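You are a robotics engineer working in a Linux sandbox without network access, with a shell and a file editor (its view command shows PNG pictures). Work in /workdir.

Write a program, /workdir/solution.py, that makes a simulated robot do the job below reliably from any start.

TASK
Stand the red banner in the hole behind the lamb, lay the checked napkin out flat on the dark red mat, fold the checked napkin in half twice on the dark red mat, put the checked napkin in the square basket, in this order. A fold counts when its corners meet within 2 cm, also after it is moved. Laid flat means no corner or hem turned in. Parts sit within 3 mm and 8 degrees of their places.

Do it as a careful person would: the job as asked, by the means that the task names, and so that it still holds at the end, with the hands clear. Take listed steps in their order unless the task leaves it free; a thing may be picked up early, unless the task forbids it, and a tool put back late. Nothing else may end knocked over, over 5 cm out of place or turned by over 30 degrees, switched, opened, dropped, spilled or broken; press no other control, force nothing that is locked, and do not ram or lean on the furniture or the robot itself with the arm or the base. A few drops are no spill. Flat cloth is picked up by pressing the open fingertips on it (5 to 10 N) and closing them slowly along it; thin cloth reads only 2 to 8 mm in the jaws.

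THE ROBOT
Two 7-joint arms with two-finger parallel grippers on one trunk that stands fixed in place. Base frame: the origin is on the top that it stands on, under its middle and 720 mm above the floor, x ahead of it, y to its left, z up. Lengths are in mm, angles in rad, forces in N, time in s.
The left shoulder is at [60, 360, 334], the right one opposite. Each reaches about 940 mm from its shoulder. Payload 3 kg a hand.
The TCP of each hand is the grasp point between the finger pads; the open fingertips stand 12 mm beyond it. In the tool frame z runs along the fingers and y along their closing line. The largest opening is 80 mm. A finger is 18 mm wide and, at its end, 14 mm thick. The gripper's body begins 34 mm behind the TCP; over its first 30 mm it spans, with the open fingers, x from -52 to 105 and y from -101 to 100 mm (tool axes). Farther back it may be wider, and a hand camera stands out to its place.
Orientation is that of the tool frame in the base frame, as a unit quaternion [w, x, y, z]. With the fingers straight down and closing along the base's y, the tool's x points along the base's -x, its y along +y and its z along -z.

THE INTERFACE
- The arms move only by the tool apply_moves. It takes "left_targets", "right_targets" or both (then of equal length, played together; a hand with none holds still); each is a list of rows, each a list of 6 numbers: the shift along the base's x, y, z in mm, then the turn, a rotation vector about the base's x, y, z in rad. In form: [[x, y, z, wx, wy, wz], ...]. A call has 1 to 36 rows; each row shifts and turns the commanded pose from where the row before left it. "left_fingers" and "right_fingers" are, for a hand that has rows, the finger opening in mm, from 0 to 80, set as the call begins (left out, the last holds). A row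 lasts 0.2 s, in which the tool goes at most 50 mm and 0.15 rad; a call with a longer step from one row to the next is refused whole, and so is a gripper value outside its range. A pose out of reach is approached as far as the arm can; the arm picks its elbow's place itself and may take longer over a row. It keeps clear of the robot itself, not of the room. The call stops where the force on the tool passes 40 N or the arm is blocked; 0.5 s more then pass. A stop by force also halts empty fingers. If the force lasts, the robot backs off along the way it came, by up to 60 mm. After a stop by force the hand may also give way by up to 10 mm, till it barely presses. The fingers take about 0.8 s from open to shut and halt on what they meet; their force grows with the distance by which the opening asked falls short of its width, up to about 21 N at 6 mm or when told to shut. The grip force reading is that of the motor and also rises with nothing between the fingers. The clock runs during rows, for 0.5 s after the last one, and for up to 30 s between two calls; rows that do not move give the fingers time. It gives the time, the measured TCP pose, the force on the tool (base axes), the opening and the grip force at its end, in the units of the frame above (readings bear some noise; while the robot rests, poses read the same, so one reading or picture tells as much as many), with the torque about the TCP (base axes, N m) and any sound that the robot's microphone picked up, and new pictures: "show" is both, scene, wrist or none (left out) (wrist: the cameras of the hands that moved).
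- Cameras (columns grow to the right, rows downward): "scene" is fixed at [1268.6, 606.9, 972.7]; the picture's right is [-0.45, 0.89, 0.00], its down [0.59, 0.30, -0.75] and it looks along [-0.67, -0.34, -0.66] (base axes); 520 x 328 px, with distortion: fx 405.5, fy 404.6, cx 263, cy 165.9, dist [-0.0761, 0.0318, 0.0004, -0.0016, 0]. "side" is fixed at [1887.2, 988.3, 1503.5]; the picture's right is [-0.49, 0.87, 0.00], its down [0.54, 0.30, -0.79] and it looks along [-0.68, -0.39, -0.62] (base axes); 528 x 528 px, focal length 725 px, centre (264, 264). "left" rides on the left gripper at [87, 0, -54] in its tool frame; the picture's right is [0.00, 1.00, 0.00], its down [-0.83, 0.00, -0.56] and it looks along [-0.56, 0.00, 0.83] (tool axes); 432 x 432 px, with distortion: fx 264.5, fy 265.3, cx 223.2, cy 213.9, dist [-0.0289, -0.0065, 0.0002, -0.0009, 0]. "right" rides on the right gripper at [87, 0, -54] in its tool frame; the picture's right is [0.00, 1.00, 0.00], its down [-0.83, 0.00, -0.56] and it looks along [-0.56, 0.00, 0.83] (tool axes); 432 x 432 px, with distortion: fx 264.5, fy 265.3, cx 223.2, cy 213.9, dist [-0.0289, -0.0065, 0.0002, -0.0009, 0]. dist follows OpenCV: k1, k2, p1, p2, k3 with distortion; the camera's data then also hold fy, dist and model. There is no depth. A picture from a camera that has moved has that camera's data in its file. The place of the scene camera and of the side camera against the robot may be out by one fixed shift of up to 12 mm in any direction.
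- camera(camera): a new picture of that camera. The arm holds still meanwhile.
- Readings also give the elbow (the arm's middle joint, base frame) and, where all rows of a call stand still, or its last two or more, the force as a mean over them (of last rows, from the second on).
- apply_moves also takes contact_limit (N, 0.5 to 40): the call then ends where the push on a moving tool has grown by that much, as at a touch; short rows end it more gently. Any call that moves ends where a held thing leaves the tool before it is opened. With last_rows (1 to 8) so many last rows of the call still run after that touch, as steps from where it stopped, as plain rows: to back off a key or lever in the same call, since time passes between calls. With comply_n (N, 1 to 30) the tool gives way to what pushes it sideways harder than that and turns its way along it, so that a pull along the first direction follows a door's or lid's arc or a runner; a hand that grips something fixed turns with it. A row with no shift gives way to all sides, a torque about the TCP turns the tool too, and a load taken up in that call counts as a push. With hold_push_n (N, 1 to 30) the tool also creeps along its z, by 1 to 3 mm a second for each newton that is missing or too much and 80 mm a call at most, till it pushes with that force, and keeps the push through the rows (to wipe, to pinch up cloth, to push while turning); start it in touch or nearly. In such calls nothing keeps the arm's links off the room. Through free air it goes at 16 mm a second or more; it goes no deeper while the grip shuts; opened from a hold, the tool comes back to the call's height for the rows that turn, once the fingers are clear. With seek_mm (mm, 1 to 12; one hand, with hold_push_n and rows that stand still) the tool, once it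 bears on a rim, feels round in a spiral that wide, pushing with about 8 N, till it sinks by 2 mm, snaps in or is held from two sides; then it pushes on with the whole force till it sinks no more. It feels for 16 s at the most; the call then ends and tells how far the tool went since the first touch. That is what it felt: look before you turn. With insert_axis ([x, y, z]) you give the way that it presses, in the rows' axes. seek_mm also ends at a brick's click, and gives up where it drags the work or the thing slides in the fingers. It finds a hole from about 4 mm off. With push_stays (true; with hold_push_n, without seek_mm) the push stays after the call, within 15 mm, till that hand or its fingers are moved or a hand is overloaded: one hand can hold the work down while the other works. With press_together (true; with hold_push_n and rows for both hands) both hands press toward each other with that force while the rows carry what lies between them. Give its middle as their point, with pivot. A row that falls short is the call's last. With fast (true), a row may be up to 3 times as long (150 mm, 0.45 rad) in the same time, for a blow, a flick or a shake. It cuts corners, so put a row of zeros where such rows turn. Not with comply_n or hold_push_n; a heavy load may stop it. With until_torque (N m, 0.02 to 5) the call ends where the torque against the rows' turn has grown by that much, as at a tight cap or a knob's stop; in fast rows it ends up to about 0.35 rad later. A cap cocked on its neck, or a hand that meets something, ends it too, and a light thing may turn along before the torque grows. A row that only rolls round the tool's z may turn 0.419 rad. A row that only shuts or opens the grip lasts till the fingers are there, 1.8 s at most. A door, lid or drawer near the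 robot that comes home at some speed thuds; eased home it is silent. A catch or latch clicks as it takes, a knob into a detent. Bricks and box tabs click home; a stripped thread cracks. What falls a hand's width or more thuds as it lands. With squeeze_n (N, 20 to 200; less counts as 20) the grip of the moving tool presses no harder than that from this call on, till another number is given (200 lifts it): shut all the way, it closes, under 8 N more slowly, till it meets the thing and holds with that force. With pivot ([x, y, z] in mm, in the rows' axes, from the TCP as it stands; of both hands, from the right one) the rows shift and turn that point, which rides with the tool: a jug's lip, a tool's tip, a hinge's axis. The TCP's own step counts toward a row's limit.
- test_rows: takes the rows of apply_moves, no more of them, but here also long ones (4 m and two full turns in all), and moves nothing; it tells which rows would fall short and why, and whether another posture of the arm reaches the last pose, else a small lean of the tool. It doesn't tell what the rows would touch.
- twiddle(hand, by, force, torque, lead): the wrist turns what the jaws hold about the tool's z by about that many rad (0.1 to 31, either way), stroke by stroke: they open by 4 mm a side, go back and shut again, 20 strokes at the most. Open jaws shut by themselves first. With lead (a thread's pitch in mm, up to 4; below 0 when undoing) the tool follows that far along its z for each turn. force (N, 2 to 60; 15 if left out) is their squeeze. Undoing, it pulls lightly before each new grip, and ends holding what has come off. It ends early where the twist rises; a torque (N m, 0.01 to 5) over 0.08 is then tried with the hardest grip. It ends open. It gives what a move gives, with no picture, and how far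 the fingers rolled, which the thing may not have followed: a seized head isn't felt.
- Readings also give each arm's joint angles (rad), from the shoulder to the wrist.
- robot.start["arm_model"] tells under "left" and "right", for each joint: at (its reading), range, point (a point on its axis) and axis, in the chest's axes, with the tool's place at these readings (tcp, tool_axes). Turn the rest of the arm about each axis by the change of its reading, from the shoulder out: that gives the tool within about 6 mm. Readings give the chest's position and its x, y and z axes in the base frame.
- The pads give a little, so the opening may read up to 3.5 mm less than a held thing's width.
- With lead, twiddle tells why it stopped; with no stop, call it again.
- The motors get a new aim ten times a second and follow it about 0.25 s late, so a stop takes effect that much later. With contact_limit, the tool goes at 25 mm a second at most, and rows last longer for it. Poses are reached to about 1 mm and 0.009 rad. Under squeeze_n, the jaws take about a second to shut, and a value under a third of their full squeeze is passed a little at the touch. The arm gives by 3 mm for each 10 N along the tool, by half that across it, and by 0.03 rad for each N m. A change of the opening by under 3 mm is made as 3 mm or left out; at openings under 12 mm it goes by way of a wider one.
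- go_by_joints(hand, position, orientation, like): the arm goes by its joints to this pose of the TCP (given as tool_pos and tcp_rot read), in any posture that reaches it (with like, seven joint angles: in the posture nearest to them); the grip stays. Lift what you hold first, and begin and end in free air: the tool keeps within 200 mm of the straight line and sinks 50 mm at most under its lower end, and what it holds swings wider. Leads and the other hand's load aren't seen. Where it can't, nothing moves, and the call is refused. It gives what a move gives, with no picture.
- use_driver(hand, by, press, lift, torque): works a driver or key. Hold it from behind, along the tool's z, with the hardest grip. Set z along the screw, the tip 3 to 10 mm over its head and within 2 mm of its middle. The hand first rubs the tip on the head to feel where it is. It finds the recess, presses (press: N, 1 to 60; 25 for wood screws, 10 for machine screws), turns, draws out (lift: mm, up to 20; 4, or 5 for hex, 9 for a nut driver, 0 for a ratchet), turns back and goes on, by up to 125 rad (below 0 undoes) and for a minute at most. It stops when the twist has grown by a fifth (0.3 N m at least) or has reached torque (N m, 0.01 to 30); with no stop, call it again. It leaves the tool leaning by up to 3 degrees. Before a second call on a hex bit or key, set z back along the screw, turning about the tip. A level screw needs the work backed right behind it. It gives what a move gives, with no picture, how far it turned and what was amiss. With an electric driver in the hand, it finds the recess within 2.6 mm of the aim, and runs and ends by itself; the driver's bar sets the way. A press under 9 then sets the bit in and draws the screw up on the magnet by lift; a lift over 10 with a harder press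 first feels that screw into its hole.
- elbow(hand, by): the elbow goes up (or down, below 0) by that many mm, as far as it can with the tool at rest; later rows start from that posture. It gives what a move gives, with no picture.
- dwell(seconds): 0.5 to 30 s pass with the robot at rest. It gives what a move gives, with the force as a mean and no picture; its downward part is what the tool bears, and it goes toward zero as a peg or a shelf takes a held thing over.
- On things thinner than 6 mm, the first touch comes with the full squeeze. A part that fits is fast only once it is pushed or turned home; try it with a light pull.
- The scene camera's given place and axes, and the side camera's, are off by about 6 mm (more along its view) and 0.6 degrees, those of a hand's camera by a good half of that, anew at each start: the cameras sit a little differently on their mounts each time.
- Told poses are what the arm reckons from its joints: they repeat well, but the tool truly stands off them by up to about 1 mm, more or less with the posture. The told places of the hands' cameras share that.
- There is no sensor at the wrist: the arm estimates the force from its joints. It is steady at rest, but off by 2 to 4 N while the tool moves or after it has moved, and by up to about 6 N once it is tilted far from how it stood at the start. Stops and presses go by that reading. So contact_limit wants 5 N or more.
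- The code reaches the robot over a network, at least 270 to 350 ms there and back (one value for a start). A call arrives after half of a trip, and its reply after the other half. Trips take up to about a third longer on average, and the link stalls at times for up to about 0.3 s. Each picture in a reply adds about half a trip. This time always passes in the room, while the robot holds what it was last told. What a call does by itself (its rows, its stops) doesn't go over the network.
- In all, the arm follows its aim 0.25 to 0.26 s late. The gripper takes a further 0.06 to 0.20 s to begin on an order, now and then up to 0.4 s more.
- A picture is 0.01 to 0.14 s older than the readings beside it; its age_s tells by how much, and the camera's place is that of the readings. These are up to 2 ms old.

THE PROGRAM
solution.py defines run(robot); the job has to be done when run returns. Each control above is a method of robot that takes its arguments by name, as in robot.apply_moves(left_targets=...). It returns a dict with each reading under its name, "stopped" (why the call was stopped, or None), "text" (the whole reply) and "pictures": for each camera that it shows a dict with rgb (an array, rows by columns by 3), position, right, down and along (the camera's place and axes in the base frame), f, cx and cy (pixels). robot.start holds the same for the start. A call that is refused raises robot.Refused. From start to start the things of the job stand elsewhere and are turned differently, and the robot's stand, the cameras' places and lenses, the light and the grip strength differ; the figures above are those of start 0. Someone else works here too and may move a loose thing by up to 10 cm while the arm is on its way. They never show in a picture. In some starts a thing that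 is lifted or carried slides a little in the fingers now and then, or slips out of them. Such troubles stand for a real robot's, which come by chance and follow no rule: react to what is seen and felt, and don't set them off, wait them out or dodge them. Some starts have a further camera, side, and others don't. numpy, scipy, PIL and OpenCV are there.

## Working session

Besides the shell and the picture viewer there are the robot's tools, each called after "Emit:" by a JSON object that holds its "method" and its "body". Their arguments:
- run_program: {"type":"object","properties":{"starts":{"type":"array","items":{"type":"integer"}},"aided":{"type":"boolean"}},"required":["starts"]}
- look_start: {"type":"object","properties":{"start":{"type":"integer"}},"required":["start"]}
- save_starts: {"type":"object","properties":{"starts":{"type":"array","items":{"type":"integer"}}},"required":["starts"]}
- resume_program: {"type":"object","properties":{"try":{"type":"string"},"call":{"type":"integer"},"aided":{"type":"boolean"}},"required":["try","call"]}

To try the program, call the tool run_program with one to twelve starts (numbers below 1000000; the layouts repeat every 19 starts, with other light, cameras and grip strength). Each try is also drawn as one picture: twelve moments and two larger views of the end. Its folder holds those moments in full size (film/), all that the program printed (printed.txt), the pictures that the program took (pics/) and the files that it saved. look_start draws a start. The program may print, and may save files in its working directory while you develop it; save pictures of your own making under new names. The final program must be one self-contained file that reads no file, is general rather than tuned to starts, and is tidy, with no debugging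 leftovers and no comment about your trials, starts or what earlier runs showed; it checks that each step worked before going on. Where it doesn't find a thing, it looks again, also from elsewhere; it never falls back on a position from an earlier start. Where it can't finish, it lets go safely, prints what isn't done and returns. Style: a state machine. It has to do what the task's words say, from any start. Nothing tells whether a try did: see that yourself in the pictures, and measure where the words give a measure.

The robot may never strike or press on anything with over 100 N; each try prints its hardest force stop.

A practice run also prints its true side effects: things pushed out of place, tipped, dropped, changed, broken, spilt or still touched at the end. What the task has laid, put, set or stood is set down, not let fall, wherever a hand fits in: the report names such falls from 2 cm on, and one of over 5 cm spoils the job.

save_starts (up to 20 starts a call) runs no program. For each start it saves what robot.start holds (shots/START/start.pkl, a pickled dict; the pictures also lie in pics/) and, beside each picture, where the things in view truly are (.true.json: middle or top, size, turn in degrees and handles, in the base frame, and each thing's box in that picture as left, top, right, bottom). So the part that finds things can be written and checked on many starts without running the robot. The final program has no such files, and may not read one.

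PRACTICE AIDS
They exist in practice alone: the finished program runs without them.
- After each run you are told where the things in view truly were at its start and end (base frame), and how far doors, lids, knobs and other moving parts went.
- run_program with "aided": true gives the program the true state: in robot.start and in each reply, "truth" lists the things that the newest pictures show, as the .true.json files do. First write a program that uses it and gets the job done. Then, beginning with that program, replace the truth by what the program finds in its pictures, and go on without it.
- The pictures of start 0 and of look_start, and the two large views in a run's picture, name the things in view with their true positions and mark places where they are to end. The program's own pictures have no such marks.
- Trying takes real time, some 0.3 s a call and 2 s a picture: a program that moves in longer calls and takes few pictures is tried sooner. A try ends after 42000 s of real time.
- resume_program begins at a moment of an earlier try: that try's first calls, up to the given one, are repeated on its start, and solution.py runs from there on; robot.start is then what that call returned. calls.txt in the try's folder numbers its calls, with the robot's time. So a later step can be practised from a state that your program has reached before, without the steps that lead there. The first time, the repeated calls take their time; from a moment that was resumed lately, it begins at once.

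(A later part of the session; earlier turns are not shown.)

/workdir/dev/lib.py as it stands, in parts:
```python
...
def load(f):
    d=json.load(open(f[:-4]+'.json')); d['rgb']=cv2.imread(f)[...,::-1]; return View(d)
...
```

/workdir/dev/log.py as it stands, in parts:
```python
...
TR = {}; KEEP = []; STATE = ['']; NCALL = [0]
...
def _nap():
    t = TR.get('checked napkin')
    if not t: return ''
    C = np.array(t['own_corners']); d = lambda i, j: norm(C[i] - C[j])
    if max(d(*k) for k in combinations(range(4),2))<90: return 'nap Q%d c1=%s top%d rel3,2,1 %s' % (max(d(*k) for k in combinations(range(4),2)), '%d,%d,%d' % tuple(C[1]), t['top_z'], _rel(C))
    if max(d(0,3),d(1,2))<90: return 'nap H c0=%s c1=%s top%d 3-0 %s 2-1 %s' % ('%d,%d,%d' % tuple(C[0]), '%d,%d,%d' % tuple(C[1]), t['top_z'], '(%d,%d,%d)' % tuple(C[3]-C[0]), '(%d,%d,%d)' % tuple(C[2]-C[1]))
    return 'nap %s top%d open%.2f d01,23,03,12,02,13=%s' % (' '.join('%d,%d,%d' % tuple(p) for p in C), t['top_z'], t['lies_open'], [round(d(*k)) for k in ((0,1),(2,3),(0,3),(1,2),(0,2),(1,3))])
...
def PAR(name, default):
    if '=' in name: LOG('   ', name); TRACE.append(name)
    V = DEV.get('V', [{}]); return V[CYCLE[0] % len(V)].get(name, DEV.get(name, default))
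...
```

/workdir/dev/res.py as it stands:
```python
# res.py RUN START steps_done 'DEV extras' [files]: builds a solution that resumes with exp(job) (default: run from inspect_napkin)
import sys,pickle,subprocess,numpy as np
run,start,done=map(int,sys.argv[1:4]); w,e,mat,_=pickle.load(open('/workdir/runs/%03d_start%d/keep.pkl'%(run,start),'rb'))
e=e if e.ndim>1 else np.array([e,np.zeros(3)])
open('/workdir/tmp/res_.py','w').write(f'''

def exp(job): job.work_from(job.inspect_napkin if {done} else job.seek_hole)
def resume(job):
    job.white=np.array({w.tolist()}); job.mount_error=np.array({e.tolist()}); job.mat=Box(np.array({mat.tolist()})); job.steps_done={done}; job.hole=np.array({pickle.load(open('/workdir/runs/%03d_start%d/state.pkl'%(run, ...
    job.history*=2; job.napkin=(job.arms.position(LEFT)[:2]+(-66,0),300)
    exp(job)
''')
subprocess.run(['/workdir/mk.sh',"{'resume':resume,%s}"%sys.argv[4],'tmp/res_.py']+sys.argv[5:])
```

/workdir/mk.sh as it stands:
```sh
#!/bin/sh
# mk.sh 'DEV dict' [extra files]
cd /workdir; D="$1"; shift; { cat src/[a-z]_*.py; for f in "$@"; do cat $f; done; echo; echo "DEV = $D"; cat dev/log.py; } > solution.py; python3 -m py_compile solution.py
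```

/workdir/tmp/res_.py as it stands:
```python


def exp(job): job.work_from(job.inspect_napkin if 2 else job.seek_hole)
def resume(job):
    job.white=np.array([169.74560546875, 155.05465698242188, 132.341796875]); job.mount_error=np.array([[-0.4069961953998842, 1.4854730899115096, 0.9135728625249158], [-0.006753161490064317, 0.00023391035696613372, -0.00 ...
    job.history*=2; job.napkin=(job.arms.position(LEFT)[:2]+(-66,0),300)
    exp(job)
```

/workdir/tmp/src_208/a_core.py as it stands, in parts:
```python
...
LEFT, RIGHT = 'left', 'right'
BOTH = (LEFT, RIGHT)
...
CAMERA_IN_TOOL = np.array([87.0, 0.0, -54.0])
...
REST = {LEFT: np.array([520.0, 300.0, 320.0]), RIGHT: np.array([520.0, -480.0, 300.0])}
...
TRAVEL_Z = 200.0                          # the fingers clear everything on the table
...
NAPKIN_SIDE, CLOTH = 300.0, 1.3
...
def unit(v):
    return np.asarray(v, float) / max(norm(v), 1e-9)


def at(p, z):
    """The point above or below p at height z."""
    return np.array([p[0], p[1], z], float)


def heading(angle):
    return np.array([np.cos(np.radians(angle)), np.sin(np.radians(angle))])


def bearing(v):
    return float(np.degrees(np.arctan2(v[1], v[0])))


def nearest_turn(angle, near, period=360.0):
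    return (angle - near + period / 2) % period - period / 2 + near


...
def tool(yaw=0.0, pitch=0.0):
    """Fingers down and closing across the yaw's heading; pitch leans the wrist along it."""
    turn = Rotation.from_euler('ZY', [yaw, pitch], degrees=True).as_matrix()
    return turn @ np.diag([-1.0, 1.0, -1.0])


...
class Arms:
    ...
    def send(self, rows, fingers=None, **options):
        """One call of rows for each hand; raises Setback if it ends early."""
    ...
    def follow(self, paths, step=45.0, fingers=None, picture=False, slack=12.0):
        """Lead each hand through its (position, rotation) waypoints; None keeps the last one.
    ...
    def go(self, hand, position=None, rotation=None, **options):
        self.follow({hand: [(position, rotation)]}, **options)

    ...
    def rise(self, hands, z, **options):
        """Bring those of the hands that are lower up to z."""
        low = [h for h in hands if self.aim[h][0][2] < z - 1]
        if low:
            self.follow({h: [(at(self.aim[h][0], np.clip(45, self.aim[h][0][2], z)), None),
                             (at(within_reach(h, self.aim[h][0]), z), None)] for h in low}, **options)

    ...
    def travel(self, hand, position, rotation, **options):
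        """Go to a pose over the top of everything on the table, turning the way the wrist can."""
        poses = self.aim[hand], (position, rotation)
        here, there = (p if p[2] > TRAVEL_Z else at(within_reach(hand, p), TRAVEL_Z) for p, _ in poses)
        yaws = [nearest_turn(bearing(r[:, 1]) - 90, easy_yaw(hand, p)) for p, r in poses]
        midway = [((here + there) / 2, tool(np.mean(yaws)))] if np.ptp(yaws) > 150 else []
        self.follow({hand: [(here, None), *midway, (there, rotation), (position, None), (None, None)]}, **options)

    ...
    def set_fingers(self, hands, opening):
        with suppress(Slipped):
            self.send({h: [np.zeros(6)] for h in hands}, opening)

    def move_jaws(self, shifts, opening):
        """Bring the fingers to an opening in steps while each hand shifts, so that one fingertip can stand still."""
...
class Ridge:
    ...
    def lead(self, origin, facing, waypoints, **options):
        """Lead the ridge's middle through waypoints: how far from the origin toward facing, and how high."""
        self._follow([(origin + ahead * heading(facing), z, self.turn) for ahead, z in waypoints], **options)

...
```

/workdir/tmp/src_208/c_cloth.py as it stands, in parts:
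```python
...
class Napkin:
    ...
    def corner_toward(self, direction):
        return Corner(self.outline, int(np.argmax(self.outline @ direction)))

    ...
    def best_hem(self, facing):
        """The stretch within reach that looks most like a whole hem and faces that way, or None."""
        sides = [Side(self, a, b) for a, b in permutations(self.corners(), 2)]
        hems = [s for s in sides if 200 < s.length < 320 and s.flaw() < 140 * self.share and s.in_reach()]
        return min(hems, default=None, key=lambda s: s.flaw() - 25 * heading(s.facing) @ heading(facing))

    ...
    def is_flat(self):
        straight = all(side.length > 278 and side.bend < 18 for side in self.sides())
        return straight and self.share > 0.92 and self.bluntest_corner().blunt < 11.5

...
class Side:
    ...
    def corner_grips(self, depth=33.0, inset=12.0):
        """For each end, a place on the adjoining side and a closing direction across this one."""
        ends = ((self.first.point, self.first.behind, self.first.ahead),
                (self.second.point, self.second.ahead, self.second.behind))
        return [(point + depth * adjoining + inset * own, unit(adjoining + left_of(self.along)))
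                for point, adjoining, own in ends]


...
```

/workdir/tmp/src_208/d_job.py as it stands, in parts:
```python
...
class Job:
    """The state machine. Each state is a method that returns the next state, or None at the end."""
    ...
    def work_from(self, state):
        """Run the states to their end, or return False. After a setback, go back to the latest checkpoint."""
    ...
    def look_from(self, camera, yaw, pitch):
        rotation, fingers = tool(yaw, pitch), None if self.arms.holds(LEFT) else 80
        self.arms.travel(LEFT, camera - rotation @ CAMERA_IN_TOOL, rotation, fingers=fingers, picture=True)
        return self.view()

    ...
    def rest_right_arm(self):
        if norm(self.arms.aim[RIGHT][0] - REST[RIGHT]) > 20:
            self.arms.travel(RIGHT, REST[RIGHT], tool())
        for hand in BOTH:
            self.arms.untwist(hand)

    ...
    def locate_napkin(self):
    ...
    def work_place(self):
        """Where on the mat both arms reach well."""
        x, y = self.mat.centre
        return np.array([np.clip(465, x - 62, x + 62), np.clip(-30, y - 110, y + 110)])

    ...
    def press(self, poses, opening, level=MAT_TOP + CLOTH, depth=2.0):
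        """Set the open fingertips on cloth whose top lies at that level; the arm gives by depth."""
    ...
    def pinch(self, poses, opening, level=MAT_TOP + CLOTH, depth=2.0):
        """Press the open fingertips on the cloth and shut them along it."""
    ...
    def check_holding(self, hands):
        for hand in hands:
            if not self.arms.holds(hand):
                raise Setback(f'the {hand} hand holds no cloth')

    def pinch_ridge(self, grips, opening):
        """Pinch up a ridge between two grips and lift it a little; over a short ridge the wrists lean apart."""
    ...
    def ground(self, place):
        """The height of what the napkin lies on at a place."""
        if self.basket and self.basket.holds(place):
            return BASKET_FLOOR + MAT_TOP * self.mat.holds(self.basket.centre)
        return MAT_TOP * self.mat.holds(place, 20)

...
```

```bash
cd /workdir; cat > dev/x69.py <<'E'

def say(job, tag):
    job.arms.send({LEFT: [np.zeros(6)] * 4, RIGHT: [np.zeros(6)] * 4}, show='both'); print(tag, TR['checked napkin']['own_corners'][1])
def exp(job):
    arms = job.arms; say(job, 'flat')
    C = np.array(TR['checked napkin']['own_corners']); c = C[1, :2]; inward = unit(C[3, :2] - c)
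    job.look_from(at(c + 80 * heading(-20), 110), 160, -15)
    arms.travel(LEFT, REST[LEFT], tool())
    for inset, depth, wait in PAR('seq', [(14, 4, 0), (4, 2, 25), (4, 6, 0)]):
        job.press({RIGHT: (c + inset * inward, tool(bearing(inward) + 180))}, 0, depth=depth)
        if wait: arms.robot.dwell(seconds=wait)
        say(job, 'down %s' % arms.reply['right_wrist_force'])
        arms.rise([RIGHT], 100); say(job, 'press%d,%d,%d' % (inset, depth, wait))
E
python3 dev/res.py 182 390 2 "" dev/x69.py
```

```text
(no output)
```

Emit:
{"method": "resume_program", "body": {"try": "182_start390", "call": 49, "aided": true}}

```text
start 390: the program ran to its end; ended at 237 s after 20 calls; force stops 0; side effects: none; picture: runs/210_start390/film.png
truly, at the start (base frame, mm): plaster lamb middle [241.0, 214.0, 40.0], turned 162.0 degrees; easter banner middle [447.0, 212.0, 73.0], turned -98.0 degrees; checked napkin middle [599.0, 322.0, 11.0], its own corners [[504.0, 440.0, 1.0], [507.0, 224.0, 1.0], [690.0, 192.0, 1.0], [683.0, 427.0, 1.0]], 48% lying open; dark red mat top [405.0, -152.0, 4.0], turned -91.0 degrees; square basket top [361.0, 413.0, 5.0], turned -90.0 degrees; square basket middle [361.0, 413.0, 15.0], turned -90.0 degrees; banner block middle [451.0, 239.0, 12.0], turned -98.0 degrees; white egg middle [546.0, 742.0, 71.0], turned 0.0 degrees; dark red mat middle [405.0, -152.0, 2.0], turned -91.0 degrees; white egg middle [494.0, 794.0, 71.0], turned 0.0 degrees; dye bowl middle [290.0, 750.0, 80.0], turned 0.0 degrees; boiled egg tray middle [520.0, 820.0, 50.0], turned 90.0 degrees
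truly, at the end (base frame, mm): plaster lamb middle [241.0, 214.0, 40.0], turned 162.0 degrees; easter banner middle [304.0, 182.0, 71.0], turned -42.0 degrees; checked napkin middle [477.0, -50.0, 5.0], its own corners [[629.0, 106.0, 5.0], [335.0, 98.0, 15.0], [334.0, -199.0, 5.0], [629.0, -189.0, 5.0]], 99% lying open; dark red mat top [405.0, -152.0, 4.0], turned -91.0 degrees; square basket top [361.0, 413.0, 5.0], turned -90.0 degrees; banner block middle [450.0, 239.0, 12.0], turned -98.0 degrees; dark red mat middle [405.0, -152.0, 2.0], turned -91.0 degrees; square basket middle [361.0, 413.0, 15.0], turned -90.0 degrees
flat [336.0, 97.0, 17.0]
down [-1.4, -2.9, 10.4] [332.0, 99.0, 4.0]
press14,4,0 [335.0, 97.0, 15.0]
down [0.1, 0.8, 4.5] [332.0, 99.0, 4.0]
press4,2,25 [335.0, 98.0, 15.0]
down [-1.4, -0.5, 14.7] [333.0, 99.0, 4.0]
press4,6,0 [335.0, 98.0, 15.0]
t=236 real 121
```

```bash
cd /workdir; cat > dev/x70.py <<'E'

def say(job, tag):
    job.arms.send({LEFT: [np.zeros(6)], RIGHT: [np.zeros(6)]}, show='both'); print(tag, *['%d,%d,%d' % tuple(p) for p in TR['checked napkin']['own_corners'][1:3]])
def exp(job):
    self = job; job.napkin = (np.array([480, job.mat.centre[1] + 50]), 450); job.locate_napkin()
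    arms, hem = self.arms, self.napkin.best_hem(0)
    ridge = self.pinch_ridge(hem.corner_grips(), 47); say(job, 'pinch')
    ridge.turn, facing = (-90, 0) if nearest_turn(hem.facing - ridge.turn, 0) > 0 else (0, -90)
    place = self.work_place()
    for w in [(20, 120), (-30, 200), (-75, 235), (-120, 270), (-170, 310), (-170, 270), (-160, 260), (-150, 250), (-140, 240), (-125, 225), (-90, 194), (45, 75)]:
        ridge.lead(place, facing, [w], step=22); say(job, w)
E
python3 dev/res.py 182 390 1 "" dev/x70.py
```

```text
(no output)
```

Emit:
{"method": "resume_program", "body": {"try": "182_start390", "call": 32, "aided": true}}

```text
start 390: the program ran to its end; ended at 163 s after 32 calls; force stops 0; side effects: checked napkin is still touched; picture: runs/211_start390/film.png
truly, at the start (base frame, mm): plaster lamb middle [241.0, 214.0, 40.0], turned 162.0 degrees; easter banner middle [447.0, 212.0, 73.0], turned -98.0 degrees; checked napkin middle [599.0, 322.0, 11.0], its own corners [[504.0, 440.0, 1.0], [507.0, 224.0, 1.0], [690.0, 192.0, 1.0], [683.0, 427.0, 1.0]], 48% lying open; dark red mat top [405.0, -152.0, 4.0], turned -91.0 degrees; square basket top [361.0, 413.0, 5.0], turned -90.0 degrees; square basket middle [361.0, 413.0, 15.0], turned -90.0 degrees; banner block middle [451.0, 239.0, 12.0], turned -98.0 degrees; white egg middle [546.0, 742.0, 71.0], turned 0.0 degrees; dark red mat middle [405.0, -152.0, 2.0], turned -91.0 degrees; white egg middle [494.0, 794.0, 71.0], turned 0.0 degrees; dye bowl middle [290.0, 750.0, 80.0], turned 0.0 degrees; boiled egg tray middle [520.0, 820.0, 50.0], turned 90.0 degrees
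truly, at the end (base frame, mm): plaster lamb middle [241.0, 214.0, 40.0], turned 162.0 degrees; easter banner middle [304.0, 182.0, 71.0], turned -42.0 degrees; checked napkin middle [418.0, -52.0, 22.0], its own corners [[515.0, 106.0, 49.0], [286.0, 94.0, 6.0], [290.0, -199.0, 5.0], [517.0, -191.0, 49.0]], 78% lying open; dark red mat top [405.0, -152.0, 4.0], turned -91.0 degrees; square basket top [361.0, 413.0, 5.0], turned -90.0 degrees; dark red mat middle [405.0, -152.0, 2.0], turned -91.0 degrees; banner block middle [450.0, 239.0, 12.0], turned -98.0 degrees; square basket middle [361.0, 413.0, 15.0], turned -90.0 degrees; folded t-shirt middle [376.0, -582.0, 31.0], turned -89.0 degrees; small t-shirt middle [369.0, -584.0, 52.0], its own corners (two of the hem, then the upper outer ends) [[479.0, -559.0, 55.0], [476.0, -634.0, 49.0], [397.0, -651.0, 51.0], [400.0, -521.0, 52.0]], the middle of its top edge [480.0, -582.0, 51.0], 29% lying open; folded t-shirt middle [387.0, -589.0, 10.0], turned -91.0 degrees
pinch 466,-12,5 363,-279,5
(20, 120) 481,7,5 370,-244,5
(-30, 200) 496,11,5 378,-224,5
(-75, 235) 477,53,5 353,-207,5
(-120, 270) 324,89,10 353,-197,7
(-170, 310) 270,91,50 285,-198,47
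(-170, 270) 281,91,9 291,-198,8
(-160, 260) 290,92,5 294,-197,5
(-150, 250) 290,92,5 301,-194,5
(-140, 240) 293,94,5 306,-190,5
(-125, 225) 293,94,5 305,-190,5
(-90, 194) 293,94,5 302,-191,5
(45, 75) 286,94,6 290,-199,5
t=163 real 120
```

```bash
cd /workdir; python3 - <<'E'
from PIL import Image
import glob
L=sorted(glob.glob('runs/211_start390/pics/*left.png')); print(len(L))
L=[L[0]]+L[3:]
W=Image.new('RGB',(324*4,324*3))
for i,f in enumerate(L[:12]): W.paste(Image.open(f).crop((108,0,324,216) if i else (0,0,432,432)).resize((324,324),Image.LANCZOS),(324*(i%4),324*(i//4)))
W.save('tmp/m.png')
E
```

```text
15
```

View /workdir/tmp/m.png

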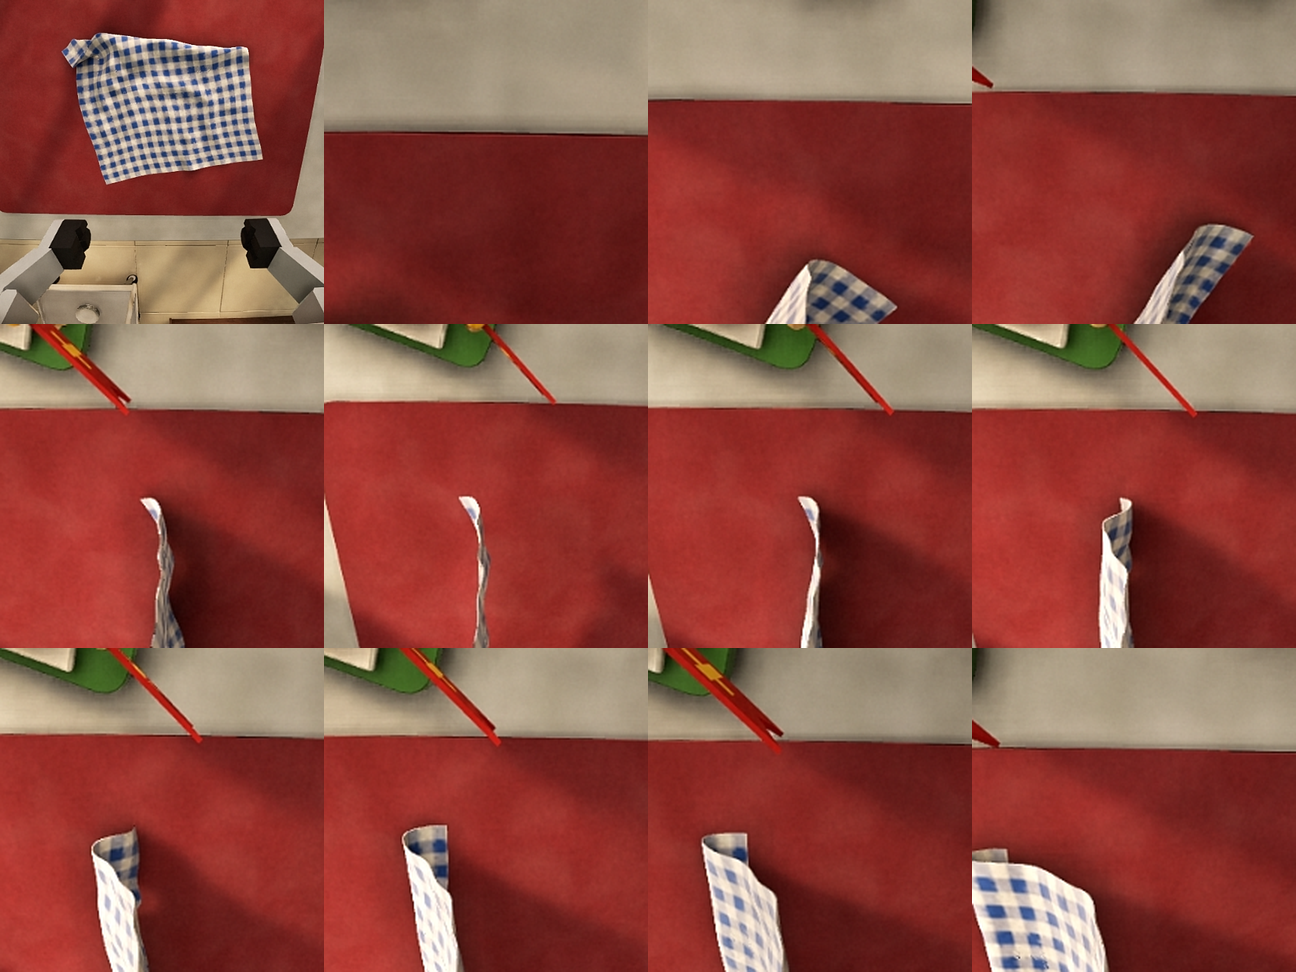

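```bash
cd /workdir; cat > dev/x71.py <<'E'

def say(job, tag):
    job.arms.send({LEFT: [np.zeros(6)], RIGHT: [np.zeros(6)]}, show='both'); print(tag, *['%d,%d,%d' % tuple(p) for p in TR['checked napkin']['own_corners'][:2]])
def exp(job):
    self = job; job.napkin = (np.array([600, 320]), 350); job.locate_napkin()
    arms, napkin = self.arms, self.napkin
    corner = napkin.corner_toward(heading(-45))
    place = corner.point + 38 * corner.ahead + 20 * corner.behind
    self.look_from(at((440, 150), 150), 50, 0)
    self.pinch({LEFT: (place, tool(nearest_turn(bearing(corner.ahead) - 90, -30, 180)))}, 50, CLOTH)
    arms.rise([LEFT], 50, step=10)
    R = tool(50, -18); arms.travel(RIGHT, np.array([290, -110, 270]) - R @ CAMERA_IN_TOOL, R)
    y = self.mat.centre[1]; say(job, 'up')
    a, b = np.array((670, y + 260, 100)), np.array((520, y + 20, 75))
    for t in (0, .15, .3, .45, .6, .7, .8, .9, 1):
        if t == .7: R = tool(65, -24); arms.go(RIGHT, np.array([300, -300, 300]) - R @ CAMERA_IN_TOOL, R)
        arms.go(LEFT, a + t * (b - a), tool(-30) if t else None, step=25); say(job, t)
E
python3 dev/res.py 182 390 1 "" dev/x71.py
```

```text
(no output)
```

Emit:
{"method": "resume_program", "body": {"try": "182_start390", "call": 22, "aided": true}}

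```text
start 390: the program ran to its end; ended at 119 s after 28 calls; force stops 0; side effects: checked napkin is still touched; picture: runs/212_start390/film.png
truly, at the start (base frame, mm): plaster lamb middle [241.0, 214.0, 40.0], turned 162.0 degrees; easter banner middle [447.0, 212.0, 73.0], turned -98.0 degrees; checked napkin middle [599.0, 322.0, 11.0], its own corners [[504.0, 440.0, 1.0], [507.0, 224.0, 1.0], [690.0, 192.0, 1.0], [683.0, 427.0, 1.0]], 48% lying open; dark red mat top [405.0, -152.0, 4.0], turned -91.0 degrees; square basket top [361.0, 413.0, 5.0], turned -90.0 degrees; square basket middle [361.0, 413.0, 15.0], turned -90.0 degrees; banner block middle [451.0, 239.0, 12.0], turned -98.0 degrees; white egg middle [546.0, 742.0, 71.0], turned 0.0 degrees; dark red mat middle [405.0, -152.0, 2.0], turned -91.0 degrees; white egg middle [494.0, 794.0, 71.0], turned 0.0 degrees; dye bowl middle [290.0, 750.0, 80.0], turned 0.0 degrees; boiled egg tray middle [520.0, 820.0, 50.0], turned 90.0 degrees
truly, at the end (base frame, mm): plaster lamb middle [241.0, 214.0, 40.0], turned 162.0 degrees; easter banner middle [304.0, 182.0, 71.0], turned -42.0 degrees; checked napkin middle [548.0, 2.0, 15.0], its own corners [[597.0, 205.0, 1.0], [517.0, 103.0, 5.0], [539.0, -163.0, 38.0], [723.0, -65.0, 1.0]], 74% lying open; dark red mat top [405.0, -152.0, 4.0], turned -91.0 degrees; square basket top [361.0, 413.0, 5.0], turned -90.0 degrees; dark red mat middle [405.0, -152.0, 2.0], turned -91.0 degrees; banner block middle [450.0, 239.0, 12.0], turned -98.0 degrees; small t-shirt middle [369.0, -584.0, 52.0], its own corners (two of the hem, then the upper outer ends) [[479.0, -559.0, 55.0], [476.0, -634.0, 49.0], [397.0, -651.0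, 51.0], [400.0, -521.0, 52.0]], the middle of its top edge [480.0, -582.0, 51.0], 29% lying open
up 504,440,1 507,224,1
0 569,424,1 491,156,1
0.15 596,405,1 489,155,1
0.3 621,375,1 489,155,1
0.45 632,338,1 493,148,1
0.6 629,304,1 498,148,1
0.7 620,278,1 505,147,1
0.8 611,256,1 526,150,4
0.9 605,230,1 524,126,5
1 597,205,1 517,103,5
t=118 real 120
```

```bash
cd /workdir; cat > dev/m71.py <<'E'
from PIL import Image
import glob,json,sys,numpy as np
d=sys.argv[1]
L=sorted(glob.glob(d+'/pics/*left.png')); R=sorted(glob.glob(d+'/pics/*right.png')); print(len(L),len(R))
W=Image.new('RGB',(324*4,324*3))
for i,f in enumerate(L[:2]+R[-10:]):
    m=Image.open(f)
    if i>=2:
        c=json.load(open(f[:-3]+'json')); v=np.array([540,220,5.])-c['position']; z=v@c['along']; u,w=c['cx']+c['f']*(v@c['right'])/z,c['cy']+c['f']*(v@c['down'])/z; h=int(140*c['f']/z)
        m=m.crop((int(u-h),int(w-h),int(u+h),int(w+h)))
    W.paste(m.resize((324,324),Image.LANCZOS),(324*(i%4),324*(i//4)))
W.save('tmp/m.png')
E
python3 dev/m71.py runs/212_start390
```

```text
13 10
```

View /workdir/tmp/m.png

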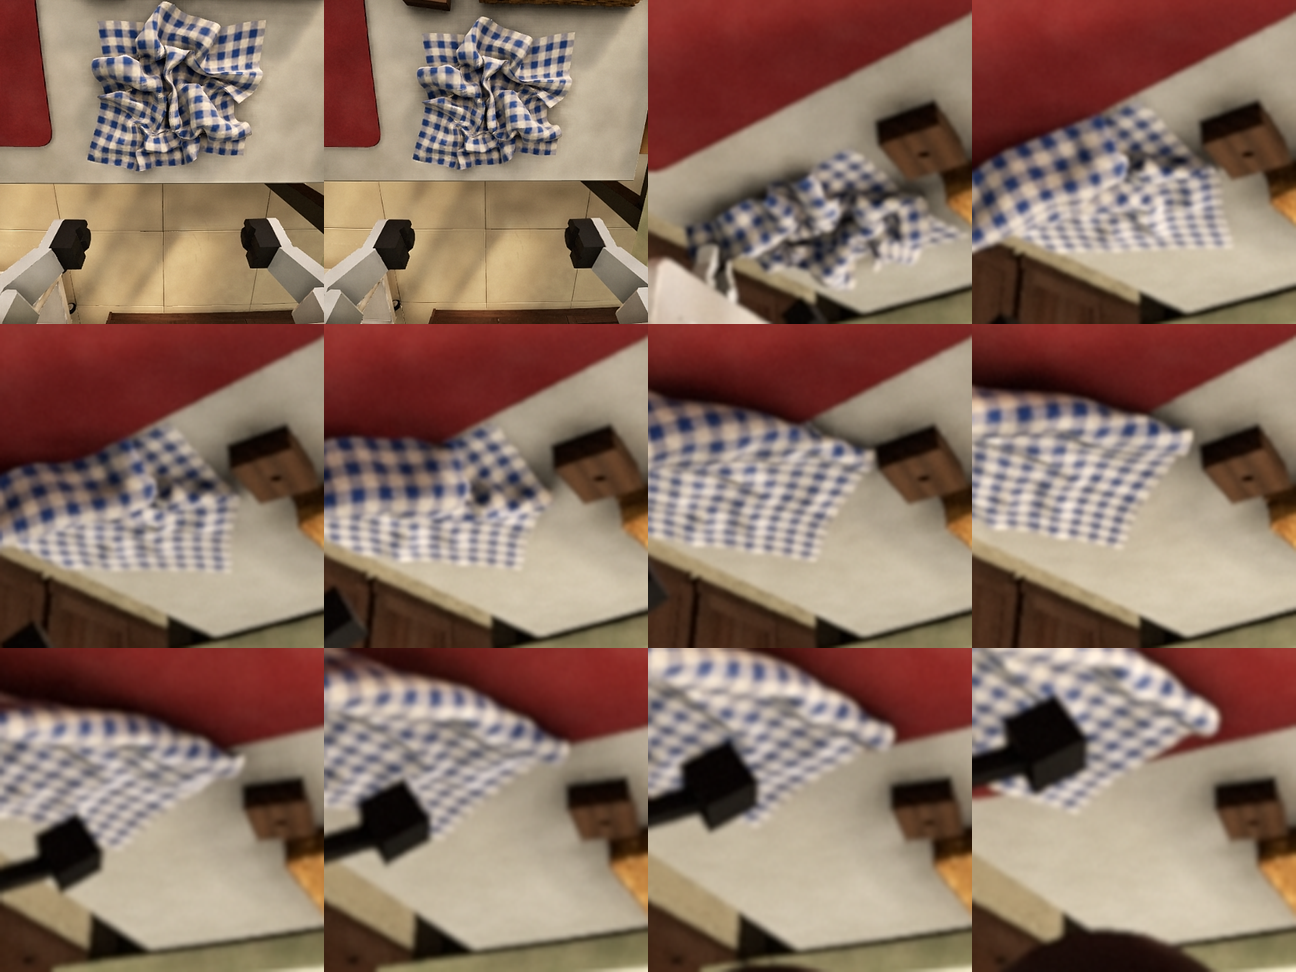

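```bash
cd /workdir; cat > dev/x72.py <<'E'

def fetch_napkin(self):
    arms, napkin = self.arms, self.napkin
    corner = napkin.corner_toward(heading(-135))
    a, b = PAR('grip', (20, 36))
    place = corner.point + a * corner.ahead + b * corner.behind
    level = self.ground(place) + CLOTH
    yaw = nearest_turn(bearing(corner.ahead if a > b else corner.behind if a < b else corner.ahead - corner.behind) - 90, -30, 180)
    self.pinch({LEFT: (place, tool(yaw))}, PAR('open', 50), level)
    arms.rise([LEFT], 50, step=10)
    self.check_holding([LEFT])
    y = self.mat.centre[1]
    arms.follow({LEFT: [((x, y + ahead, z), tool(yaw + t)) for x, ahead, z, t in PAR('path', [(545, 260, 90, 20), (530, 50, 75, 25), (420, -70, 45, 10), (428, -62, 22, 10)])]}, step=25)
    arms.set_fingers([LEFT], 30)
    self.napkin, self.trailing = (np.array([500, y + 70]), 450), 30
    return self.inspect_napkin
Job.fetch_napkin = fetch_napkin
def spread_napkin(self):
    arms, hem = self.arms, self.napkin.best_hem(self.trailing)
    ridge = self.pinch_ridge(hem.corner_grips(), 47)
    ridge.turn, facing = (-90, 0) if nearest_turn(hem.facing - ridge.turn, 0) > 0 else (0, -90)
    place = self.work_place()
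    ridge.lead(place, facing, [(-30, 200), (-180, 310), (-180, 310)], step=25)
    self.check_holding(BOTH)
    descent = (-180, 274), (-140, 263), (-100, 243), (-65, 210), (45, 80), (108, 36), (98, 25), (100, 20), (100, 16), (112, 16)
    if PAR('peek', 0):
        ridge.lead(place, facing, descent[:4], step=20, picture=True); ridge.lead(place, facing, descent[4:], step=[20] * 2 + [4, 2, 0.8, 4])
    else: ridge.lead(place, facing, descent, step=[20] * 6 + [4, 2, 0.8, 4])
    arms.move_jaws({h: at(38 * heading(facing), 0) for h in BOTH}, 66)
    arms.rise(BOTH, TRAVEL_Z, step=25)
    self.napkin, self.trailing = (place, 425), facing + 180
    return self.inspect_napkin
Job.spread_napkin = spread_napkin
def exp(job):
    job.napkin = None; job.mount_error[1] = 0; job.work_from(job.inspect_napkin)
E
python3 dev/res.py 182 390 1 "'peek':1,'stop':{'fold_once':1,'smooth_napkin':1,'stroke_corner':1,'spread_napkin':2,'shake_out_napkin':1,'open_napkin':1}" dev/x72.py; cat dev/mont.py
```

```text
import sys,cv2,numpy as np
# mont.py cols size path...
cols,size=int(sys.argv[1]),int(sys.argv[2])
ims=[]
for p in sys.argv[3:]:
    im=cv2.resize(cv2.imread(p),(size,size)); cv2.putText(im,p.split('start')[-1].replace('/pics/',' ')[:-9],(3,14),0,0.5,(0,255,255),1); ims.append(im)
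while len(ims)%cols: ims.append(np.zeros_like(ims[0]))
cv2.imwrite('/workdir/tmp/m.png',np.vstack([np.hstack(ims[i:i+cols]) for i in range(0,len(ims),cols)]))
```

Emit:
{"method": "resume_program", "body": {"try": "182_start390", "call": 22, "aided": true}}

```text
start 390: the program ran to its end; ended at 167 s after 29 calls; force stops 0; side effects: none; picture: runs/213_start390/film.png
truly, at the start (base frame, mm): plaster lamb middle [241.0, 214.0, 40.0], turned 162.0 degrees; easter banner middle [447.0, 212.0, 73.0], turned -98.0 degrees; checked napkin middle [599.0, 322.0, 11.0], its own corners [[504.0, 440.0, 1.0], [507.0, 224.0, 1.0], [690.0, 192.0, 1.0], [683.0, 427.0, 1.0]], 48% lying open; dark red mat top [405.0, -152.0, 4.0], turned -91.0 degrees; square basket top [361.0, 413.0, 5.0], turned -90.0 degrees; square basket middle [361.0, 413.0, 15.0], turned -90.0 degrees; banner block middle [451.0, 239.0, 12.0], turned -98.0 degrees; white egg middle [546.0, 742.0, 71.0], turned 0.0 degrees; dark red mat middle [405.0, -152.0, 2.0], turned -91.0 degrees; white egg middle [494.0, 794.0, 71.0], turned 0.0 degrees; dye bowl middle [290.0, 750.0, 80.0], turned 0.0 degrees; boiled egg tray middle [520.0, 820.0, 50.0], turned 90.0 degrees
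truly, at the end (base frame, mm): plaster lamb middle [241.0, 214.0, 40.0], turned 162.0 degrees; easter banner middle [304.0, 184.0, 71.0], turned -42.0 degrees; checked napkin middle [441.0, 50.0, 15.0], its own corners [[284.0, 74.0, 5.0], [328.0, 49.0, 10.0], [564.0, 60.0, 6.0], [576.0, 58.0, 5.0]], 30% lying open; dark red mat top [405.0, -152.0, 4.0], turned -91.0 degrees; square basket top [361.0, 413.0, 5.0], turned -90.0 degrees; small t-shirt middle [369.0, -584.0, 52.0], its own corners (two of the hem, then the upper outer ends) [[479.0, -559.0, 55.0], [476.0, -634.0, 49.0], [397.0, -651.0, 51.0], [400.0, -521.0, 52.0]], the middle of its top edge [480.0, -582.0, 51.0], 29% lying open; folded t-shirt middle [376.0, -582.0, 31.0], turned -89.0 degrees; folded t-shirt middle [387.0, -589.0, 10.0], turned -91.0 degrees; banner block middle [450.0, 239.0, 12.0], turned -98.0 degrees; dark red mat middle [405.0, -152.0, 2.0], turned -91.0 degrees
spread_napkin: the left hand fell short of its aim
[0.48] fetc [0.68] spre Ur [0.30/12,51] t=166 real 153
```

```bash
cd /workdir; cat > dev/m72.py <<'E'
from PIL import Image
import glob,sys
F=[]
for d in sys.argv[2:]:
    L=sorted(glob.glob('/workdir/runs/'+d+'*/pics/*left.png')); F+=[L[i] for i in eval(sys.argv[1])]
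n=4; W=Image.new('RGB',(300*n,300*((len(F)+n-1)//n)))
for i,f in enumerate(F): W.paste(Image.open(f).resize((300,300),Image.LANCZOS),(300*(i%n),300*(i//n)))
W.save('/workdir/tmp/m.png')
E
python3 dev/m72.py "[1,-3,-2,-1]" 213
```

```text
(no output)
```

View /workdir/tmp/m.png

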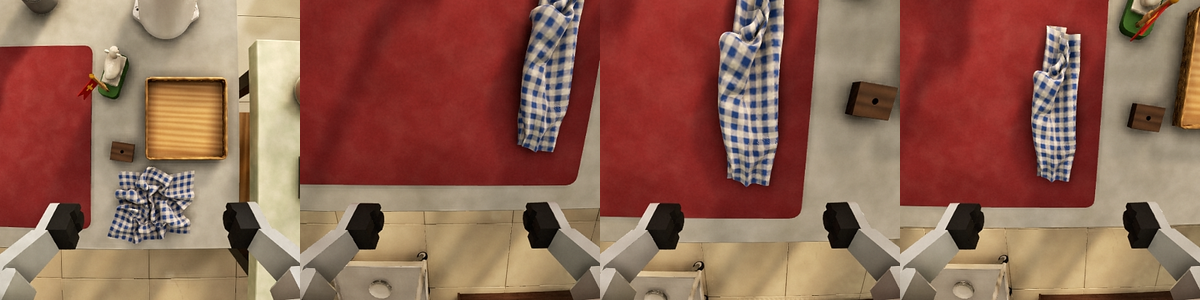

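```bash
cd /workdir; sed -n '/== fetch/,$p' runs/213_start390/log.txt | sed 's/\.[0-9]\([],]\)/\1/g' | cut -c1-210 | sed -n '9,26p'; python3 dev/m72.py "[-5,-4]" 213
```

```text
== inspect_napkin after call 9
  #10 t97 l [565, -83, 326] F[1, 0, 3] w79.6 j0.3 
      nap 343,-22,5 404,-252,5 586,-87,5 570,53,5 top39 open0.68 d01,23,03,12,02,13=[238, 141, 239, 246, 252, 347]
      dark red mat [405, -152, 2] -91.0 0 [0, 4]
  #11 t104 l [433, -81, 326] F[-1, -2, 2] w79.6 j0.6 
  #12 t110 l [552, -110, 266] F[1, 0, 1] w79.6 j0.3 
   seen share 0.653 box [287. 252.] sides [(210, 5, 99), (240, 18, 90), (237, 23, 77), (269, 22, 69)] corners [[649, -141], [569, 53], [341, -22], [404, -250]]
== spread_napkin after call 12
  #13 t113 l [409, -216, 200] F[0, -1, 1] w46.6 j0.2 
  #14 t122 r [628, -116, 199] F[0, 0, 1] w46.9 j-1.8 
  #15 t124 l [409, -216, 50] F[-1, -1, 1] w46.6 j0.1 | r [628, -116, 49] F[-1, 2, -1] w46.9 j-2.0 
  #16 t127 l [410, -217, 18] F[-2, 0, 6] w46.6 j0.1 | r [627, -115, 18] F[0, -1, 6] w46.9 j-2.0 
  #17 t131 l [409, -217, 18] F[-1, 1, 5] w2.7 j0.1 | r [628, -115, 19] F[1, 0, 6] w1.7 j-2.0 
  #18 t132 l [409, -216, 34] F[-1, 0, 1] w2.7 j0.1 | r [627, -115, 34] F[2, 0, 0] w1.7 j-2.0 
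  #19 t136 l [343, 61, 255] F[0, -1, 0] w2.7 j0.1 | r [585, 43, 243] F[1, 2, 0] w1.7 j-1.6  right hand out of reach, approached as far as the arm can: row 15 (row 15: joint 1 at its end (1 is at the shoulder); 
  #20 t146 l [343, 61, 36] F[0, 0, 1] w2.7 j-0.1 | r [585, 43, 24] F[1, 1, 2] w1.7 j-1.7 
  #21 t147 l [343, 61, 36] F[0, 0, 1] w29.8 j-0.1 | r [585, 43, 24] F[0, 1, 1] w29.6 j-1.7 
  #22 t148 l [344, 61, 90] F[0, -1, 1] w29.8 j0.1 | r [585, 44, 90] F[0, 1, -1] w29.8 j-1.7 
```

View /workdir/tmp/m.png

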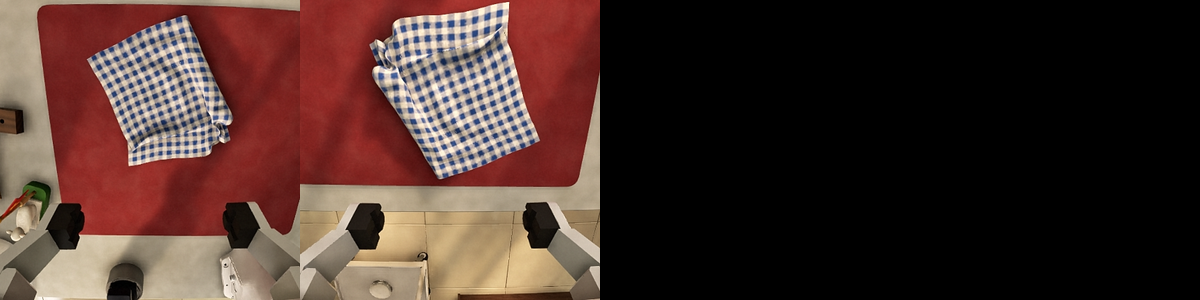

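```bash
cd /workdir; cat > dev/x73.py <<'E'

def exp(job):
    self = job; job.napkin = (np.array([480, job.mat.centre[1] + 50]), 450); job.locate_napkin()
    arms, hem = self.arms, self.napkin.best_hem(0)
    ridge = self.pinch_ridge(hem.corner_grips(), 47)
    ridge.turn, facing = (-90, 0)
    place = self.work_place()
    ridge.lead(place, facing, [(-30, 200), (-170, 310), (-170, 310)], step=25, picture=PAR('peek', False))
    a = PAR('a', [(-170, 270), (-125, 225), (45, 75)])
    descent = *a, (108, 36), (98, 25), (100, 20), (100, 16), (112, 16)
    ridge.lead(place, facing, descent, step=[20] * (len(a) + 1) + [4, 2, 0.8, 4])
    arms.move_jaws({h: at(38 * heading(facing), 0) for h in BOTH}, 66)
    arms.rise(BOTH, TRAVEL_Z, step=25); self.rest_right_arm()
    self.napkin = (place, 425); n = self.locate_napkin(); print(_nap().split(' d01')[0], n.is_flat())
E
python3 dev/res.py 182 390 1 "'a':[(-165,275),(-175,250),(-160,225),(-120,200),(45,75)]" dev/x73.py
```

```text
(no output)
```

Emit:
{"method": "resume_program", "body": {"try": "182_start390", "call": 32, "aided": true}}

```text
start 390: the program ran to its end; ended at 159 s after 18 calls; force stops 0; side effects: none; picture: runs/214_start390/film.png
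truly, at the start (base frame, mm): plaster lamb middle [241.0, 214.0, 40.0], turned 162.0 degrees; easter banner middle [447.0, 212.0, 73.0], turned -98.0 degrees; checked napkin middle [599.0, 322.0, 11.0], its own corners [[504.0, 440.0, 1.0], [507.0, 224.0, 1.0], [690.0, 192.0, 1.0], [683.0, 427.0, 1.0]], 48% lying open; dark red mat top [405.0, -152.0, 4.0], turned -91.0 degrees; square basket top [361.0, 413.0, 5.0], turned -90.0 degrees; square basket middle [361.0, 413.0, 15.0], turned -90.0 degrees; banner block middle [451.0, 239.0, 12.0], turned -98.0 degrees; white egg middle [546.0, 742.0, 71.0], turned 0.0 degrees; dark red mat middle [405.0, -152.0, 2.0], turned -91.0 degrees; white egg middle [494.0, 794.0, 71.0], turned 0.0 degrees; dye bowl middle [290.0, 750.0, 80.0], turned 0.0 degrees; boiled egg tray middle [520.0, 820.0, 50.0], turned 90.0 degrees
truly, at the end (base frame, mm): plaster lamb middle [241.0, 214.0, 40.0], turned 162.0 degrees; easter banner middle [304.0, 182.0, 71.0], turned -42.0 degrees; checked napkin middle [475.0, -51.0, 5.0], its own corners [[625.0, 104.0, 5.0], [329.0, 98.0, 5.0], [333.0, -201.0, 5.0], [629.0, -188.0, 5.0]], 98% lying open; dark red mat top [405.0, -152.0, 4.0], turned -91.0 degrees; square basket top [361.0, 413.0, 5.0], turned -90.0 degrees; small t-shirt middle [369.0, -584.0, 52.0], its own corners (two of the hem, then the upper outer ends) [[479.0, -559.0, 55.0], [476.0, -634.0, 49.0], [397.0, -651.0, 51.0], [400.0, -521.0, 52.0]], the middle of its top edge [480.0, -582.0, 51.0], 29% lying open; folded t-shirt middle [376.0, -582.0, 31.0], turned -89.0 degrees; folded t-shirt middle [387.0, -589.0, 10.0], turned -91.0 degrees; dark red mat middle [405.0, -152.0, 2.0], turned -91.0 degrees; banner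 block middle [450.0, 239.0, 12.0], turned -98.0 degrees
nap 625,104,5 329,98,5 333,-201,5 629,-188,5 top18 open0.98 False
t=158 real 84
```

```bash
cd /workdir; python3 dev/res.py 179 368 1 "'a':[(-165,275),(-175,250),(-160,225),(-120,200),(45,75)]" dev/x73.py
```

```text
(no output)
```

Emit:
{"method": "resume_program", "body": {"try": "179_start368", "call": 32, "aided": true}}

```text
start 368: the program ran to its end; ended at 160 s after 18 calls; force stops 0; side effects: none; picture: runs/215_start368/film.png
truly, at the start (base frame, mm): plaster lamb middle [273.0, 198.0, 40.0], turned 173.0 degrees; easter banner middle [403.0, 216.0, 73.0], turned -95.0 degrees; checked napkin middle [599.0, 322.0, 11.0], its own corners [[504.0, 440.0, 1.0], [507.0, 224.0, 1.0], [690.0, 192.0, 1.0], [683.0, 427.0, 1.0]], 48% lying open; dark red mat top [402.0, -154.0, 4.0], turned -90.0 degrees; square basket top [361.0, 413.0, 5.0], turned -90.0 degrees; square basket middle [361.0, 413.0, 15.0], turned -90.0 degrees; banner block middle [405.0, 243.0, 12.0], turned -95.0 degrees; white egg middle [546.0, 742.0, 71.0], turned 0.0 degrees; dark red mat middle [402.0, -154.0, 2.0], turned -90.0 degrees
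truly, at the end (base frame, mm): plaster lamb middle [273.0, 198.0, 40.0], turned 173.0 degrees; easter banner middle [339.0, 175.0, 71.0], turned -40.0 degrees; checked napkin middle [476.0, -51.0, 5.0], its own corners [[627.0, 104.0, 5.0], [335.0, 101.0, 5.0], [331.0, -197.0, 5.0], [624.0, -194.0, 5.0]], 100% lying open; dark red mat top [402.0, -154.0, 4.0], turned -90.0 degrees; square basket top [361.0, 413.0, 5.0], turned -90.0 degrees; small t-shirt middle [369.0, -584.0, 52.0], its own corners (two of the hem, then the upper outer ends) [[479.0, -559.0, 55.0], [476.0, -634.0, 49.0], [397.0, -651.0, 51.0], [400.0, -521.0, 52.0]], the middle of its top edge [480.0, -582.0, 51.0], 29% lying open; folded t-shirt middle [376.0, -582.0, 31.0], turned -89.0 degrees; folded t-shirt middle [387.0, -589.0, 10.0], turned -91.0 degrees; dark red mat middle [402.0, -154.0, 2.0], turned -90.0 degrees; banner block middle [404.0, 243.0, 12.0], turned -95.0 degrees
nap 627,104,5 335,101,5 331,-197,5 624,-194,5 top12 open1.00 True
t=159 real 110
```

```bash
cd /workdir; python3 dev/res.py 208 400 1 "'a':[(-165,275),(-175,250),(-160,225),(-120,200),(45,75)]" dev/x73.py
```

```text
(no output)
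```

Emit:
{"method": "resume_program", "body": {"try": "208_start400", "call": 32, "aided": true}}

```text
start 400: the program ran to its end; ended at 167 s after 20 calls; force stops 0; side effects: none; picture: runs/216_start400/film.png
truly, at the start (base frame, mm): plaster lamb middle [292.0, 217.0, 40.0], turned 162.0 degrees; easter banner middle [437.0, 200.0, 73.0], turned -83.0 degrees; checked napkin middle [599.0, 322.0, 11.0], its own corners [[504.0, 440.0, 1.0], [507.0, 224.0, 1.0], [690.0, 192.0, 1.0], [683.0, 427.0, 1.0]], 48% lying open; dark red mat top [414.0, -150.0, 4.0], turned -90.0 degrees; square basket top [361.0, 413.0, 5.0], turned -90.0 degrees; white egg middle [546.0, 742.0, 71.0], turned 0.0 degrees; square basket middle [361.0, 413.0, 15.0], turned -90.0 degrees; dye bowl middle [290.0, 750.0, 80.0], turned 0.0 degrees; white egg middle [494.0, 794.0, 71.0], turned 0.0 degrees; banner block middle [433.0, 227.0, 12.0], turned -83.0 degrees; dark red mat middle [414.0, -150.0, 2.0], turned -90.0 degrees; boiled egg tray middle [520.0, 820.0, 50.0], turned 90.0 degrees; white egg middle [546.0, 846.0, 71.0], turned 0.0 degrees
truly, at the end (base frame, mm): plaster lamb middle [291.0, 217.0, 40.0], turned 162.0 degrees; easter banner middle [358.0, 189.0, 71.0], turned -32.0 degrees; checked napkin middle [476.0, -50.0, 6.0], its own corners [[629.0, 105.0, 5.0], [333.0, 100.0, 5.0], [337.0, -201.0, 5.0], [627.0, -189.0, 5.0]], 98% lying open; dark red mat top [414.0, -150.0, 4.0], turned -90.0 degrees; square basket top [361.0, 413.0, 5.0], turned -90.0 degrees; small t-shirt middle [369.0, -584.0, 52.0], its own corners (two of the hem, then the upper outer ends) [[479.0, -559.0, 55.0], [476.0, -634.0, 49.0], [397.0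, -651.0, 51.0], [400.0, -521.0, 52.0]], the middle of its top edge [480.0, -582.0, 51.0], 29% lying open; folded t-shirt middle [376.0, -582.0, 31.0], turned -89.0 degrees; folded t-shirt middle [387.0, -589.0, 10.0], turned -91.0 degrees; dark red mat middle [414.0, -150.0, 2.0], turned -90.0 degrees; banner block middle [431.0, 226.0, 12.0], turned -82.0 degrees
nap 629,105,5 333,100,5 337,-201,5 627,-189,5 top19 open0.98 False
Ul t=166 real 112
```

```bash
cd /workdir; python3 dev/res.py 208 406 1 "'peek':True,'a':[(-170,274),(-135,263),(-100,243),(-65,210),(45,80)]" dev/x73.py
```

```text
(no output)
```

Emit:
{"method": "resume_program", "body": {"try": "208_start406", "call": 32, "aided": true}}

```text
start 406: the program ran to its end; ended at 162 s after 18 calls; force stops 0; side effects: none; picture: runs/217_start406/film.png
truly, at the start (base frame, mm): plaster lamb middle [273.0, 198.0, 40.0], turned 173.0 degrees; easter banner middle [403.0, 216.0, 73.0], turned -95.0 degrees; checked napkin middle [599.0, 322.0, 11.0], its own corners [[504.0, 440.0, 1.0], [507.0, 224.0, 1.0], [690.0, 192.0, 1.0], [683.0, 427.0, 1.0]], 48% lying open; dark red mat top [402.0, -154.0, 4.0], turned -90.0 degrees; square basket top [361.0, 413.0, 5.0], turned -90.0 degrees; square basket middle [361.0, 413.0, 15.0], turned -90.0 degrees; banner block middle [405.0, 243.0, 12.0], turned -95.0 degrees; white egg middle [546.0, 742.0, 71.0], turned 0.0 degrees; dark red mat middle [402.0, -154.0, 2.0], turned -90.0 degrees
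truly, at the end (base frame, mm): plaster lamb middle [273.0, 198.0, 40.0], turned 173.0 degrees; easter banner middle [339.0, 176.0, 71.0], turned -39.0 degrees; checked napkin middle [479.0, -48.0, 5.0], its own corners [[636.0, 104.0, 5.0], [342.0, 103.0, 13.0], [330.0, -194.0, 5.0], [626.0, -191.0, 5.0]], 98% lying open; dark red mat top [402.0, -154.0, 4.0], turned -90.0 degrees; square basket top [361.0, 413.0, 5.0], turned -90.0 degrees; small t-shirt middle [369.0, -584.0, 52.0], its own corners (two of the hem, then the upper outer ends) [[479.0, -559.0, 55.0], [476.0, -634.0, 49.0], [397.0, -651.0, 51.0], [400.0, -521.0, 52.0]], the middle of its top edge [480.0, -582.0, 51.0], 29% lying open; folded t-shirt middle [376.0, -582.0, 31.0], turned -89.0 degrees; folded t-shirt middle [387.0, -589.0, 10.0], turned -91.0 degrees; dark red mat middle [402.0, -154.0, 2.0], turned -90.0 degrees; banner block middle [404.0, 243.0, 12.0], turned -94.0 degrees
nap 636,104,5 342,103,13 330,-194,5 626,-191,5 top14 open0.98 True
t=162 real 100
```

```bash
cd /workdir; python3 - <<'E'
from PIL import Image
import glob
W=Image.new('RGB',(1280,320))
for i,d in enumerate((214,215,216,217)):
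    f=sorted(glob.glob(f'runs/{d}_*/pics/*left.png'))[-1]; W.paste(Image.open(f).crop((100,20,350,270)).resize((320,320),Image.LANCZOS),(320*i,0))
W.save('tmp/m.png')
E
```

```text
(no output)
```

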